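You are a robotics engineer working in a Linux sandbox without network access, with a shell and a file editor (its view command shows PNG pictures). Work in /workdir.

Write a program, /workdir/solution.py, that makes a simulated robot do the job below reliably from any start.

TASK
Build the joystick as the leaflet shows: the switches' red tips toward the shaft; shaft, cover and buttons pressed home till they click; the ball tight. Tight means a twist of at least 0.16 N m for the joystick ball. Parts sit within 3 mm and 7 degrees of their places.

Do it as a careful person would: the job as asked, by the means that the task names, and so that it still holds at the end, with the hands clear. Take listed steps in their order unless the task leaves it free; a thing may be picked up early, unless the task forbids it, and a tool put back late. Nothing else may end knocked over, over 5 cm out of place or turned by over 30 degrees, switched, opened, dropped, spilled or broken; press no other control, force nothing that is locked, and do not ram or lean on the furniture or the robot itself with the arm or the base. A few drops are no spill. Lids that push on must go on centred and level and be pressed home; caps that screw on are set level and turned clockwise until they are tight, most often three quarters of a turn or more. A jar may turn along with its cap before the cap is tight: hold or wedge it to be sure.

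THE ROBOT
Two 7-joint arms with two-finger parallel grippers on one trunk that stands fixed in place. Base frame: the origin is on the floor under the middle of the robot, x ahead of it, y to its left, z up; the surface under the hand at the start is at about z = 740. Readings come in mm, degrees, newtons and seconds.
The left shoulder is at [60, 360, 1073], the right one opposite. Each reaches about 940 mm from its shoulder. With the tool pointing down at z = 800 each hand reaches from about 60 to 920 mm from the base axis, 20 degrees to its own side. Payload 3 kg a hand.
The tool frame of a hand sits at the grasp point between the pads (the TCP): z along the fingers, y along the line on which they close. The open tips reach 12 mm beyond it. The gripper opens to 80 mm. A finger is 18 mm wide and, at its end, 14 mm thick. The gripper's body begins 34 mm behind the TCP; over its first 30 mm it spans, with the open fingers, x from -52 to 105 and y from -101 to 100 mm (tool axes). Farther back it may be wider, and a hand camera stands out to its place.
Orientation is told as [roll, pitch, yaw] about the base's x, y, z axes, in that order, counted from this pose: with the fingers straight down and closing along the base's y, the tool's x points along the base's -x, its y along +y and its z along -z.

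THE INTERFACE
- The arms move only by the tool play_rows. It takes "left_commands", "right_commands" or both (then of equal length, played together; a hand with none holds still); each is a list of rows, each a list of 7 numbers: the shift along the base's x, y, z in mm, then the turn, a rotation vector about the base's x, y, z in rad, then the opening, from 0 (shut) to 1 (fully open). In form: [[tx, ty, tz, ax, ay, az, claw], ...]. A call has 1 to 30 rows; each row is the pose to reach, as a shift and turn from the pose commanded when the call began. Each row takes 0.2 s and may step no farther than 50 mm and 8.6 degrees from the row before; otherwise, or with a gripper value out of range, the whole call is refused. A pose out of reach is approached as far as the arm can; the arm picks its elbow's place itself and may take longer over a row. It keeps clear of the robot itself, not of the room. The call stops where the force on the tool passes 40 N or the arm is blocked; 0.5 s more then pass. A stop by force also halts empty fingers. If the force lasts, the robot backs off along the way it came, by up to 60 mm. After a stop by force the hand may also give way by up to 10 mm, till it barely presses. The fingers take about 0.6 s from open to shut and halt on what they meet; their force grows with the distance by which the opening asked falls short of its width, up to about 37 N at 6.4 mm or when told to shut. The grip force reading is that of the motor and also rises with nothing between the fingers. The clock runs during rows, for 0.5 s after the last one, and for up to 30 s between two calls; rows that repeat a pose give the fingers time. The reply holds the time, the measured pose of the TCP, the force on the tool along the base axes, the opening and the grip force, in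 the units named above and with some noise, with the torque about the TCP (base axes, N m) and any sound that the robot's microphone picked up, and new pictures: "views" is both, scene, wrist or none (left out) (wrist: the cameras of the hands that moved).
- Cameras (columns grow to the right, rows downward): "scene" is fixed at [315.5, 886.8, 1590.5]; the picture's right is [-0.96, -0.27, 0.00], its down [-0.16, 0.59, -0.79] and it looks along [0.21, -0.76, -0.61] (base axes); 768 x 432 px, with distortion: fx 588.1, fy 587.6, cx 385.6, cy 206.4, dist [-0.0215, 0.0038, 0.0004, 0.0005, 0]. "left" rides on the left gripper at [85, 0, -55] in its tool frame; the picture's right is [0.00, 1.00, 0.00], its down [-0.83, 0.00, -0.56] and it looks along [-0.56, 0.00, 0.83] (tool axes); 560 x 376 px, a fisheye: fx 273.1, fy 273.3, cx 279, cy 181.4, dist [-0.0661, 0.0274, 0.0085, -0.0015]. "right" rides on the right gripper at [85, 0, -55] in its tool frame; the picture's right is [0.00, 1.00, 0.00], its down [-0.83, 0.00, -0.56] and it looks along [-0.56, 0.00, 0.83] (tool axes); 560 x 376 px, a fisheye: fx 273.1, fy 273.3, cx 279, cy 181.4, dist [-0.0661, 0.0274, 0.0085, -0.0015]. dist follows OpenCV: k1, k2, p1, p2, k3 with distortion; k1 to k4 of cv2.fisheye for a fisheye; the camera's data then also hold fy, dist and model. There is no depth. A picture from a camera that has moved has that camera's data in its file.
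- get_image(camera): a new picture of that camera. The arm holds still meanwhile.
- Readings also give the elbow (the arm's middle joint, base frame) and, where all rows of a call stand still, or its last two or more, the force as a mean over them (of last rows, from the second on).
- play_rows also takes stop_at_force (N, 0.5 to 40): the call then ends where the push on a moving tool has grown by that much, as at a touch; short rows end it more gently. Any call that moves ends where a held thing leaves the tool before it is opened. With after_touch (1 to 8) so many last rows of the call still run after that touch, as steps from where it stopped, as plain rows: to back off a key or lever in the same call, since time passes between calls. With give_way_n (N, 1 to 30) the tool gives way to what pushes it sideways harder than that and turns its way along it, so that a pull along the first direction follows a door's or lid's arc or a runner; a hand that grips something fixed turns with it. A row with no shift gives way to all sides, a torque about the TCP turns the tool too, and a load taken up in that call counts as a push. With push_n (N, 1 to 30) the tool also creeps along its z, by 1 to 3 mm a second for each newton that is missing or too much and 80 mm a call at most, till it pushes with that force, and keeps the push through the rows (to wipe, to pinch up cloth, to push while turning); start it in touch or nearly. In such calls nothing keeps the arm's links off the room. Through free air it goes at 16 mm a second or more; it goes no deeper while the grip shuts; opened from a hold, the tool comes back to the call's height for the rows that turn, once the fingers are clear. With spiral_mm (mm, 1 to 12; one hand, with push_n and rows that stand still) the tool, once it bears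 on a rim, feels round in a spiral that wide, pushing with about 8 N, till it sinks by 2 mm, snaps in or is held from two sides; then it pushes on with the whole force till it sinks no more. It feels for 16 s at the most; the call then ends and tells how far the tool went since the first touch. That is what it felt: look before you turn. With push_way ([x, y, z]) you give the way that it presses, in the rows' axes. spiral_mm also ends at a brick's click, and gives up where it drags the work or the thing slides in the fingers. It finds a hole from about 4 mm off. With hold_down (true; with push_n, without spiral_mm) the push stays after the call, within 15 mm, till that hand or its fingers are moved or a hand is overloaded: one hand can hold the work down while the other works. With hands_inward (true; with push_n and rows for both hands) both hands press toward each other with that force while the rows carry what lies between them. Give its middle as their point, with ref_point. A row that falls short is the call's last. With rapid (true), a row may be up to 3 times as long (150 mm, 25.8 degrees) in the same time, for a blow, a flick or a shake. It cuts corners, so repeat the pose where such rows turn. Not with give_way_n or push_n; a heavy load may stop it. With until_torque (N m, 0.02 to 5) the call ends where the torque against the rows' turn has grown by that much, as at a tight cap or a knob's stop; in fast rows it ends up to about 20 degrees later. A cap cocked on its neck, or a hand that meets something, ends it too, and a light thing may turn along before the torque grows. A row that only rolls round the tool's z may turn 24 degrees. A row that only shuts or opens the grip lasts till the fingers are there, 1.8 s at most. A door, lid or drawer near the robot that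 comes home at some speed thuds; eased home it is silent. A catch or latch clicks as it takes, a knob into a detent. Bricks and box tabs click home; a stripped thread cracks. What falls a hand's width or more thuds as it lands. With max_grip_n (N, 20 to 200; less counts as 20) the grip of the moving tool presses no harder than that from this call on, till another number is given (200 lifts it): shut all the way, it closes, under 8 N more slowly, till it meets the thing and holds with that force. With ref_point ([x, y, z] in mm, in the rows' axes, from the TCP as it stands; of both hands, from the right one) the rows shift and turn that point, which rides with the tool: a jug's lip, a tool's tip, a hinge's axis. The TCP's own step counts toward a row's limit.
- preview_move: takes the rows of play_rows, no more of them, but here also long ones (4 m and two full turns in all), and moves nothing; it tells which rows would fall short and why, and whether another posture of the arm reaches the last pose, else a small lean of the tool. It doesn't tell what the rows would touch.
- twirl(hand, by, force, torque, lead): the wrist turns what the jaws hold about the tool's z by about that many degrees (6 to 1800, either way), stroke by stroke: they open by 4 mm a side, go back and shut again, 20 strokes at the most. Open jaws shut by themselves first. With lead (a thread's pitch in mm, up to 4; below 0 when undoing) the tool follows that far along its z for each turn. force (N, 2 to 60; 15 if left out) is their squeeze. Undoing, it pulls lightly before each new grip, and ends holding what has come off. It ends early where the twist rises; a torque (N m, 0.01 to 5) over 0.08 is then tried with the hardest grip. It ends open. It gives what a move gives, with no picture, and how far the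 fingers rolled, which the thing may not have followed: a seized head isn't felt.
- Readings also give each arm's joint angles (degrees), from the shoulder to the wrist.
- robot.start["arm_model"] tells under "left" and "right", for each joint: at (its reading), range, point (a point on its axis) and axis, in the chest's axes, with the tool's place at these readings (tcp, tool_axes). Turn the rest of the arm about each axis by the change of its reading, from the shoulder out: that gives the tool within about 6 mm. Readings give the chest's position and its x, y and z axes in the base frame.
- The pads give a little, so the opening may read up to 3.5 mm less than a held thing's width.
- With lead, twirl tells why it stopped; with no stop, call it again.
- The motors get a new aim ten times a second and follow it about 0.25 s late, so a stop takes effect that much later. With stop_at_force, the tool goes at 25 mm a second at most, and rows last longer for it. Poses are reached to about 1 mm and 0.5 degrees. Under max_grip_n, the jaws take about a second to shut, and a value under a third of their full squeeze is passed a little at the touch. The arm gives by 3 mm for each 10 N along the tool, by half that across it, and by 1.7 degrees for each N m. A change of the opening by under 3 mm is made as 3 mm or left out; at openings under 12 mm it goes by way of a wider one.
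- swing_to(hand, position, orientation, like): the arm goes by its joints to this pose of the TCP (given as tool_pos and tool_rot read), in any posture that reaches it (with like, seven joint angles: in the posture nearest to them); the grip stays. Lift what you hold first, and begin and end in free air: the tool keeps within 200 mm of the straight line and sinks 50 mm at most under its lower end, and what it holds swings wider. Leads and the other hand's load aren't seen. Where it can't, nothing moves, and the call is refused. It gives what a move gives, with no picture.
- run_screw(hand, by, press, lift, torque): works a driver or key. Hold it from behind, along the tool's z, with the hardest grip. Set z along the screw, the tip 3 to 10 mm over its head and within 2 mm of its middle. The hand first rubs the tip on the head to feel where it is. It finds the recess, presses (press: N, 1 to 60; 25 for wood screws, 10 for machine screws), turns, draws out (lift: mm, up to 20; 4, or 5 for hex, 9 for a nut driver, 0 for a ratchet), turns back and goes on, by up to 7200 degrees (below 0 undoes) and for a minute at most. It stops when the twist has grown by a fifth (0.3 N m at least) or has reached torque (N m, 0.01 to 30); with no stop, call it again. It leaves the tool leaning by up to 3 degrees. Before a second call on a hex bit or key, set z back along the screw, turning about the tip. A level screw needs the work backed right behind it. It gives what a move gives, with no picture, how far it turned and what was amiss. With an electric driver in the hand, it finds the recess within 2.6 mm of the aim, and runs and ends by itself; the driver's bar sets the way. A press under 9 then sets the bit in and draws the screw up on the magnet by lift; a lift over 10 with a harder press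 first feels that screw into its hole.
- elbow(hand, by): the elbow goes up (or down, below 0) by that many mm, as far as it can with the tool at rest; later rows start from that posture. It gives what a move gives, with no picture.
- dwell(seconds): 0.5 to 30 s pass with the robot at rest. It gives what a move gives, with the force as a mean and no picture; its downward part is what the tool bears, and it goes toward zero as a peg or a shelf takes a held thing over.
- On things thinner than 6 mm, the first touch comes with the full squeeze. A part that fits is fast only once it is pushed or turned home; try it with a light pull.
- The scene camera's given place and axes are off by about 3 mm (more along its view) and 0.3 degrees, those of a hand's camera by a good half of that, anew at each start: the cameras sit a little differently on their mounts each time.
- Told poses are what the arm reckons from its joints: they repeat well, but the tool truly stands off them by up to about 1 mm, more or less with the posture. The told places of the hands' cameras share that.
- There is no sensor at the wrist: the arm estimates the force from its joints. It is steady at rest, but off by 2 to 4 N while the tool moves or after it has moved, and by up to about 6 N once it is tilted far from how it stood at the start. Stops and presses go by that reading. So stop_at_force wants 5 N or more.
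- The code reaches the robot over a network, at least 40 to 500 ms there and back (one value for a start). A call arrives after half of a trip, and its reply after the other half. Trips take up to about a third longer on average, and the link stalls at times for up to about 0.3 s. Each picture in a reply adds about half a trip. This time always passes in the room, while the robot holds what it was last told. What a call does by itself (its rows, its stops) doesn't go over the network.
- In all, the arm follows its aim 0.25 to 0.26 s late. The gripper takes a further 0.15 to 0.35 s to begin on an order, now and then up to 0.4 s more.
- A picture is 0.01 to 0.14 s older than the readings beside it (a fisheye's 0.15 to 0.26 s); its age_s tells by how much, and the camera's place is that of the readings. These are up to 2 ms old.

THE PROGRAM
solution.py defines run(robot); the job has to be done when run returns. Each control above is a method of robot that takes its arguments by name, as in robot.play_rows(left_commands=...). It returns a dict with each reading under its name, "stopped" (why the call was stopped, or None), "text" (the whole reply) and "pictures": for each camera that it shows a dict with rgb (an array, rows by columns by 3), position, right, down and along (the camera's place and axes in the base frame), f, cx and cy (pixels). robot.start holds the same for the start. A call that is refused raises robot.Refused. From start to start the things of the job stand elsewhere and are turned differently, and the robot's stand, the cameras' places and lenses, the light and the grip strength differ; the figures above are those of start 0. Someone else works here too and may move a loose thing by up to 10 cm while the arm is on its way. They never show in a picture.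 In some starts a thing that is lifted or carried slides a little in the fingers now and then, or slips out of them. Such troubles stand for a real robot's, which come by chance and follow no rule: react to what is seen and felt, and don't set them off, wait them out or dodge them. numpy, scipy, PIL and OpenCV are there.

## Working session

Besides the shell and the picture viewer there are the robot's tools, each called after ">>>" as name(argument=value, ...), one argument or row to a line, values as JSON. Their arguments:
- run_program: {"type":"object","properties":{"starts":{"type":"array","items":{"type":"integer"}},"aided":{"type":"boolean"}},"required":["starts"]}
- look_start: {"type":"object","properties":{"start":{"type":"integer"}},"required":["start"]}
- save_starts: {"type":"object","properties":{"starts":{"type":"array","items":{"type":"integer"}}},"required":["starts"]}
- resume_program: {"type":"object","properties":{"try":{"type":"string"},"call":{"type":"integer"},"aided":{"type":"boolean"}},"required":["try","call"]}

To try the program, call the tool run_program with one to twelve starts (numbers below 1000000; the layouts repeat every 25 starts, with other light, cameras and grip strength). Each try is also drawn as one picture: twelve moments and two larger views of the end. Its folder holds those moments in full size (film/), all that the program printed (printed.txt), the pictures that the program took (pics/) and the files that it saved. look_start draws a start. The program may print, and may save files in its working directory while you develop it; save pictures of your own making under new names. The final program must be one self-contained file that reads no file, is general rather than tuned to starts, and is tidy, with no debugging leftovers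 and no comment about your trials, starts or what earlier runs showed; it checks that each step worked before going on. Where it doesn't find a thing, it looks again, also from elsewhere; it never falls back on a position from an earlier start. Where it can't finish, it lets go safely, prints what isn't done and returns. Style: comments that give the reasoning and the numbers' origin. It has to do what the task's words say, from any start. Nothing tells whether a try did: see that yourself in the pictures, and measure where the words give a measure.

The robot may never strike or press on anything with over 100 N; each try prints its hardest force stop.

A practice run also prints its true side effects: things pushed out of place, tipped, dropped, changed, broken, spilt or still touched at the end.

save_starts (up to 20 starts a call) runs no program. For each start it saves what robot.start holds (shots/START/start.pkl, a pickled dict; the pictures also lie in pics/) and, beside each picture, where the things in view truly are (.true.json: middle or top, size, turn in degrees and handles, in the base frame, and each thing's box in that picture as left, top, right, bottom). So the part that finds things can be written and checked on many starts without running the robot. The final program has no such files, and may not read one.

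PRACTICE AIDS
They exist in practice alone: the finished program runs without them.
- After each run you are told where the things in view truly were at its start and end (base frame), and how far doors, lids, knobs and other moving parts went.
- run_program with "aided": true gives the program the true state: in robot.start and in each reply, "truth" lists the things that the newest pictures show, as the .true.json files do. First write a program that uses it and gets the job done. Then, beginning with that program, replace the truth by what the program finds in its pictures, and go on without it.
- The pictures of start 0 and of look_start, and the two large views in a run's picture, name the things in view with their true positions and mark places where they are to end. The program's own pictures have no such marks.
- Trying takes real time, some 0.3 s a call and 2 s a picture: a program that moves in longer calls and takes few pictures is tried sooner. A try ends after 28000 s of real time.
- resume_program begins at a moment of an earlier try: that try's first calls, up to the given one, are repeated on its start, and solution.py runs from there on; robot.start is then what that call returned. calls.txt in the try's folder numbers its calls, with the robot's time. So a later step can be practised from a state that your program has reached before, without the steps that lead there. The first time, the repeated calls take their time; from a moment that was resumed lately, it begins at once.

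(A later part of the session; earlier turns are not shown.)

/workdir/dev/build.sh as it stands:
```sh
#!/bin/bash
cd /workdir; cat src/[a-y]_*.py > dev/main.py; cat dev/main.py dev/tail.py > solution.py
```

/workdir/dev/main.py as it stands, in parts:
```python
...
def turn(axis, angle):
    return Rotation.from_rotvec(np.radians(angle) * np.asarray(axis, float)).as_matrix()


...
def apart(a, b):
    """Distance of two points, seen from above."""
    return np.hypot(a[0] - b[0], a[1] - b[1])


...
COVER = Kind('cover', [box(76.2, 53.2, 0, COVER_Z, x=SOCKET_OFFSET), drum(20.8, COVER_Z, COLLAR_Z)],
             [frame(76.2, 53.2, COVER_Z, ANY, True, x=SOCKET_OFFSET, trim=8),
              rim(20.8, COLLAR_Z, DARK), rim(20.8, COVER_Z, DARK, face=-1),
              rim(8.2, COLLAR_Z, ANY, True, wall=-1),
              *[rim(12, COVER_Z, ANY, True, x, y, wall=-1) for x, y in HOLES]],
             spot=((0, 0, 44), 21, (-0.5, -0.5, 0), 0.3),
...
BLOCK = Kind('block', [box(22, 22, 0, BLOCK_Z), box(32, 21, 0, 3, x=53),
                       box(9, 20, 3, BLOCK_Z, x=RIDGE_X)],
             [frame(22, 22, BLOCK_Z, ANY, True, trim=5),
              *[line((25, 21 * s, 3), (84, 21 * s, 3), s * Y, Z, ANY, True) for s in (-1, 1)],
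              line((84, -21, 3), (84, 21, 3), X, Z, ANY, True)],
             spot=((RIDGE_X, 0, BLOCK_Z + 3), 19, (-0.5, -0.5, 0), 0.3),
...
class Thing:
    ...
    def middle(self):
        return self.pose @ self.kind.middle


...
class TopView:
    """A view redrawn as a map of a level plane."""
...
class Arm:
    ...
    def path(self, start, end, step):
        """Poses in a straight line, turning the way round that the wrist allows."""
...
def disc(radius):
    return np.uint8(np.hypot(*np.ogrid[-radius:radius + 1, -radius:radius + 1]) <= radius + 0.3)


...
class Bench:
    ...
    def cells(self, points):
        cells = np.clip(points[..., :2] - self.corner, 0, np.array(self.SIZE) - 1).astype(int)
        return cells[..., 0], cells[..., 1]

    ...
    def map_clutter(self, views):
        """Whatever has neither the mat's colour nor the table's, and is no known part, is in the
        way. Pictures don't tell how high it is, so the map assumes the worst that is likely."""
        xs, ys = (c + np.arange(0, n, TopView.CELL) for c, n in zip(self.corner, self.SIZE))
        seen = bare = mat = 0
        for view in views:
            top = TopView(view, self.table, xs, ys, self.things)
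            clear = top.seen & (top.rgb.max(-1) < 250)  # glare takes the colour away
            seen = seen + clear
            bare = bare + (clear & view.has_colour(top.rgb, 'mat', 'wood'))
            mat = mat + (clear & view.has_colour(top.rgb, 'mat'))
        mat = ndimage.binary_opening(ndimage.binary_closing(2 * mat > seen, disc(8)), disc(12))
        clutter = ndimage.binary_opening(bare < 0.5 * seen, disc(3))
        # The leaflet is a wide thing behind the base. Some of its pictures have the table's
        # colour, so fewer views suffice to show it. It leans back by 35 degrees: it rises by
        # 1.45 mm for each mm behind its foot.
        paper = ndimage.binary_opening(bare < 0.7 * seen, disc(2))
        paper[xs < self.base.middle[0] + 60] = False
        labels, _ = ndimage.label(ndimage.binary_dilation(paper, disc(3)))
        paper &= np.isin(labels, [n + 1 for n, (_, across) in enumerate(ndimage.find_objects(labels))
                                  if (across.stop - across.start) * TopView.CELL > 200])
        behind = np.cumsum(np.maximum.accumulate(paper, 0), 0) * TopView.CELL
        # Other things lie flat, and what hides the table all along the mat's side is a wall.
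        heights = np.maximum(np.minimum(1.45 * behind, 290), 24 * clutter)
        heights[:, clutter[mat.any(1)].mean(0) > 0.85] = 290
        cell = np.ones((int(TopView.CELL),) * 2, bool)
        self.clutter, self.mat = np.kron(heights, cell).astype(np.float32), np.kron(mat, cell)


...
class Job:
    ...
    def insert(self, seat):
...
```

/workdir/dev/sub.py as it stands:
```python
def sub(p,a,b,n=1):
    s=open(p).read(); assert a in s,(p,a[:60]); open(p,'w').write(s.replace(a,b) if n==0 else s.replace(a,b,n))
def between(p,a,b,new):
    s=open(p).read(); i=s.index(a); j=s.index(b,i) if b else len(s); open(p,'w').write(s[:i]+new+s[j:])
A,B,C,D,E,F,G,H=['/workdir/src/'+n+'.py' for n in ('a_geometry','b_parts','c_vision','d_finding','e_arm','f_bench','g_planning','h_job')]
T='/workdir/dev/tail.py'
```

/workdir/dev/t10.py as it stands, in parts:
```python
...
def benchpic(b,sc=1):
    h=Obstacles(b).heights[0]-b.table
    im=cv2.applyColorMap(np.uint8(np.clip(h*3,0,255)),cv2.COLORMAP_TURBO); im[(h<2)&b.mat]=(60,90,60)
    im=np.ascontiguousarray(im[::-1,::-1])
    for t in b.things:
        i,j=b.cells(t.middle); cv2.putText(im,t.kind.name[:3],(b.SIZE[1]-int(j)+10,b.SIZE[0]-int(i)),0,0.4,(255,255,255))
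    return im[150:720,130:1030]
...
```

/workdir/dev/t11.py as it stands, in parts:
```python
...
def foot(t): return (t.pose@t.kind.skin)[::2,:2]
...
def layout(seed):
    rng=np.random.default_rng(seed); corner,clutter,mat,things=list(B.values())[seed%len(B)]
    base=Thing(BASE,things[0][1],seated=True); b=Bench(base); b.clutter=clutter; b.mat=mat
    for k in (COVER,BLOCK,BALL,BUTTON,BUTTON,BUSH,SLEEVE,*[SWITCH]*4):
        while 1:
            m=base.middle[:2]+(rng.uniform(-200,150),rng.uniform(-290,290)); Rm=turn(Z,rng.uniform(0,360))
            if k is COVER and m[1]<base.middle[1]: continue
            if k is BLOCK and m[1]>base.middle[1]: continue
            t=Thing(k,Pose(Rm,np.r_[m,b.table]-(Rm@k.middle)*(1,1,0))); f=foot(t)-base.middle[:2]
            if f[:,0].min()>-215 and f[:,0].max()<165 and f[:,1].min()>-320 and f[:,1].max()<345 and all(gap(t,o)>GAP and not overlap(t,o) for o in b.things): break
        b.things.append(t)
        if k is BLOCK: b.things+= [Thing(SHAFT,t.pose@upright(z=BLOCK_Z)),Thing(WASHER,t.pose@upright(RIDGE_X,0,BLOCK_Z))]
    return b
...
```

```bash
cd /workdir && python - <<'EOF'
import sys; sys.path.insert(0,'dev')
from sub import *
sub('dev/t11.py',"""            if k is COVER and m[1]<base.middle[1]: continue
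            if k is BLOCK and m[1]>base.middle[1]: continue
""","""            if k is COVER: m=base.middle[:2]+(rng.uniform(-120,100),rng.uniform(180,290))
            elif k is BLOCK: m=base.middle[:2]+(rng.uniform(-20,110),rng.uniform(-220,-145))
            elif apart(m,(60,-360))>890: continue
""")
EOF
time OMP_NUM_THREADS=1 python dev/t11.py 88
```

```text
5 B[ 680. -131.] balL/10> swi/20> swi swi swi/10!2> swi swiS> swi sha bus!3 cov but FAIL [([787.0, -384.0], -115)]button 2
8 B[ 630. -230.] swi swi swiS> swi FAIL [([776.0, -451.0], 135)]switch 4
9 B[ 780. -130.] sle/20> swiD/30> swiL/20> swiS/30> swi swi swi!3 swiS!3> swi sha bus cov but but FAIL [([899.0, -275.0], 2)]washer
12 B[ 780. -181.] sle/10!3> swi swi swi/40!3> swi FAIL [([911.0, -392.0], -144)]switch 4
13 B[ 780. -230.] but/40> bus/40!3> sle/30> swiS/20!2> swi swi swi!3 swi sha bus cov but but FAIL [([910.0, -375.0], 1)]washer
16 B[ 680. -131.] sle/20> swi swi swi/10> swi FAIL [([803.0, -287.0], 29)]switch 4
20 B[ 780. -130.] but/10> bus/30!3> swi swi!3 swi cov/10> swi/20!2> swi!3 sha bus cov but but sle> sle> sle> sle> FAIL [([882.0, -319.0], -5)]washer
23 B[ 780. -181.] sle/10> swi/30> swi swi swi FAIL [([909.0, -102.0], -51)]switch 4
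27 B[ 680. -131.] swi swi swiS> swi swiS> swi sha bus cov/10 but FAIL [([819.0, -413.0], 157)]button 2
31 B[ 780. -130.] bal/30> butL/10> bus/10> sle/30> swi/10> swi swi swi FAIL [([882.0, -28.0], -37)]switch 4
32 B[ 780. -130.] but/20> but/40!1> swi swi swi swi sha/20 bus sle/40!3> sle> sle> sle> FAIL [([842.0, 100.0], -118)]cover
34 B[ 780. -181.] but/20> swi swi swi swi!3 sha bus cov/20> cov but but was!1 sle FAIL [([899.0, -78.0], -86)]ball
41 B[ 630. -230.] swi swi swi swiD> swi sha bus cov but but was!1 FAIL [([778.0, -473.0], -156)]sleeve
43 B[ 780. -130.] swiS/20> swi swi swi!2 swi!2 sha bus but/10> but> but> but> FAIL [([844.0, 114.0], 7)]cover
49 B[ 680. -131.] swi swi!1 swi/20!2> swi FAIL [([828.0, -302.0], -161)]switch 4
58 B[ 729. -232.] sle/10> swi swi!3 swi!2 FAIL [([866.0, 12.0], -56)]switch 4
64 B[ 780. -130.] bus/30> swi/20!3> swiS/30> swi swi swi FAIL [([891.0, -189.0], -129)]switch 4
71 B[ 680. -131.] busL/10> swi swi swi swi!3 sha bus cov but but was!1 FAIL [([812.0, -322.0], -139)]sleeve
75 B[ 780. -130.] bal/30!3> but/10> swi swi swi swi sha bus cov/30> cov but but was!1 FAIL [([916.0, -134.0], -127)]sleeve
76 B[ 780. -130.] swi/20!2> swi swi FAIL [([914.0, -109.0], 53), ([928.0, -173.0], 29)]switch 3
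78 B[ 780. -181.] bal/30> sle/30> swi/30!2> swi swi swi swi sha bus but> but> but> but> FAIL [([844.0, 40.0], -173)]cover
79 B[ 780. -230.] but/20> sle/30> swi/10!3> swi/20!3> swi swi swi!3 FAIL [([928.0, -490.0], 131)]switch 4
82 B[ 680. -131.] swi swi swi swi!2 FAIL [([794.0, -370.0], 110)]shaft
84 B[ 730. -281.] swi swi swi swi sha bus cov/10 but but FAIL [([741.0, -407.0], 102)]washer
85 B[ 630. -230.] swi swi swi swi!1 sha bus cov but but FAIL [([765.0, -363.0], 28)]washer
25 88
real	3m33.020s
user	6m17.573s
sys	0m22.821s
```

```bash
cd /workdir && cat > /tmp/a.py <<'EOF'
import sys; sys.path.insert(0,'dev')
from t11 import *
from t10 import benchpic
ims=[cv2.resize(benchpic(layout(s)),None,fx=0.6,fy=0.6) for s in (5,8,16,84,85,13)]
cv2.imwrite('m.png',np.vstack([np.hstack(ims[i:i+2]) for i in (0,2,4)]))
EOF
python /tmp/a.py
```

```text
(no output)
```

View /workdir/m.png

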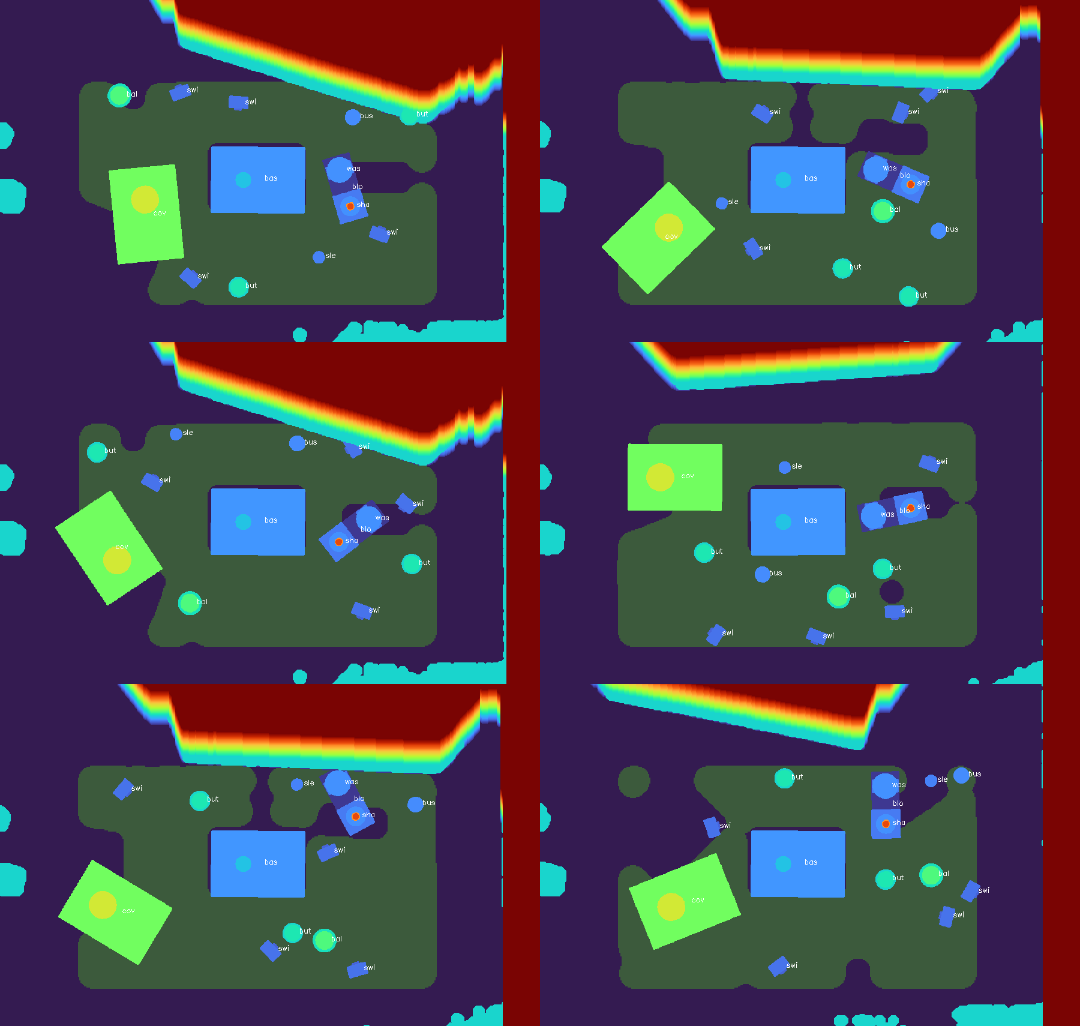

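```bash
cd /workdir && cat > /tmp/e3.py <<'EOF'
import sys; sys.path.insert(0,'/workdir/dev')
from sub import *
sub(F,"""        cell = np.ones((int(TopView.CELL),) * 2, bool)
""","""        # The mat is a rectangle, whatever hides parts of it.
        cv2.fillConvexPoly(mat := np.uint8(mat), cv2.convexHull(cv2.findNonZero(mat)), 1)
        cell = np.ones((int(TopView.CELL),) * 2, bool)
""")
sub(F,"""        cv2.fillConvexPoly(mat := np.uint8(mat), cv2.convexHull(cv2.findNonZero(mat)), 1)
""","""        mat = np.outer(mat.sum(1) > 0.2 * mat.sum(1).max(), mat.sum(0) > 0.2 * mat.sum(0).max())
""")
sub('dev/t11.py',"b.mat=mat\n","b.mat=np.outer(mat.sum(1) > 0.2 * mat.sum(1).max(), mat.sum(0) > 0.2 * mat.sum(0).max()); near=cv2.dilate(clutter,disc(40))>0\n")
sub('dev/t11.py',"m=base.middle[:2]+(rng.uniform(-20,110),rng.uniform(-220,-145))","m=base.middle[:2]+(rng.uniform(-20,110),rng.uniform(-220,-145)); Rm=turn(Z,rng.uniform(-125,-50))")
sub('dev/t11.py',"if f[:,0].min()>-215","if not near[b.cells(foot(t))].any() and f[:,0].min()>-215")
EOF
python /tmp/e3.py; dev/build.sh; time OMP_NUM_THREADS=1 python dev/t11.py 88
```

```text
1 B[ 780. -181.] swi/20> swi swi swi swiS> swi sha/10 bus cov/10 but but was/10!1 FAIL [([867.0, -74.0], -77)]sleeve
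21 B[ 780. -130.] sle/20> swi swi swi/10!1> swi FAIL [([869.0, -21.0], -130)]switch 4
34 B[ 780. -181.] swi swi swi FAIL [([927.0, -207.0], 10)]switch 4
47 B[ 729. -232.] swi swi swiS!3> swi FAIL [([877.0, -28.0], -119)]switch 4
50 B[ 731. -230.] sle/20> swi swi swi swi sha cov> cov> cov> cov> FAIL [([844.0, -19.0], 1)]bush
56 B[ 780. -181.] bus/10!3> swi/20!2> swi swiS!3> swi FAIL [([846.0, -52.0], -177), ([907.0, -122.0], 176)]switch 3
64 B[ 780. -130.] bal/10> bus/30!3> sle/30!3> swiD/20!3> swiS/20!2> swi swi swiS> swi FAIL [([894.0, -73.0], -159)]switch 4
72 B[ 731. -230.] bal/10> swi/10> swi swi swi FAIL [([878.0, -15.0], -65)]switch 4
75 B[ 780. -130.] swi swi!3 swi swi sha bus cov/30> cov but but was/10!1 FAIL [([868.0, -74.0], 4)]sleeve
79 B[ 780. -230.] bal/30!3> but/10> bus/10!3> swi/20!2> swi swi swi!2 swiL> swi sha bus cov but but was!1 FAIL [([894.0, -66.0], -23)]sleeve
10 88
real	3m56.242s
user	7m3.399s
sys	0m35.513s
```

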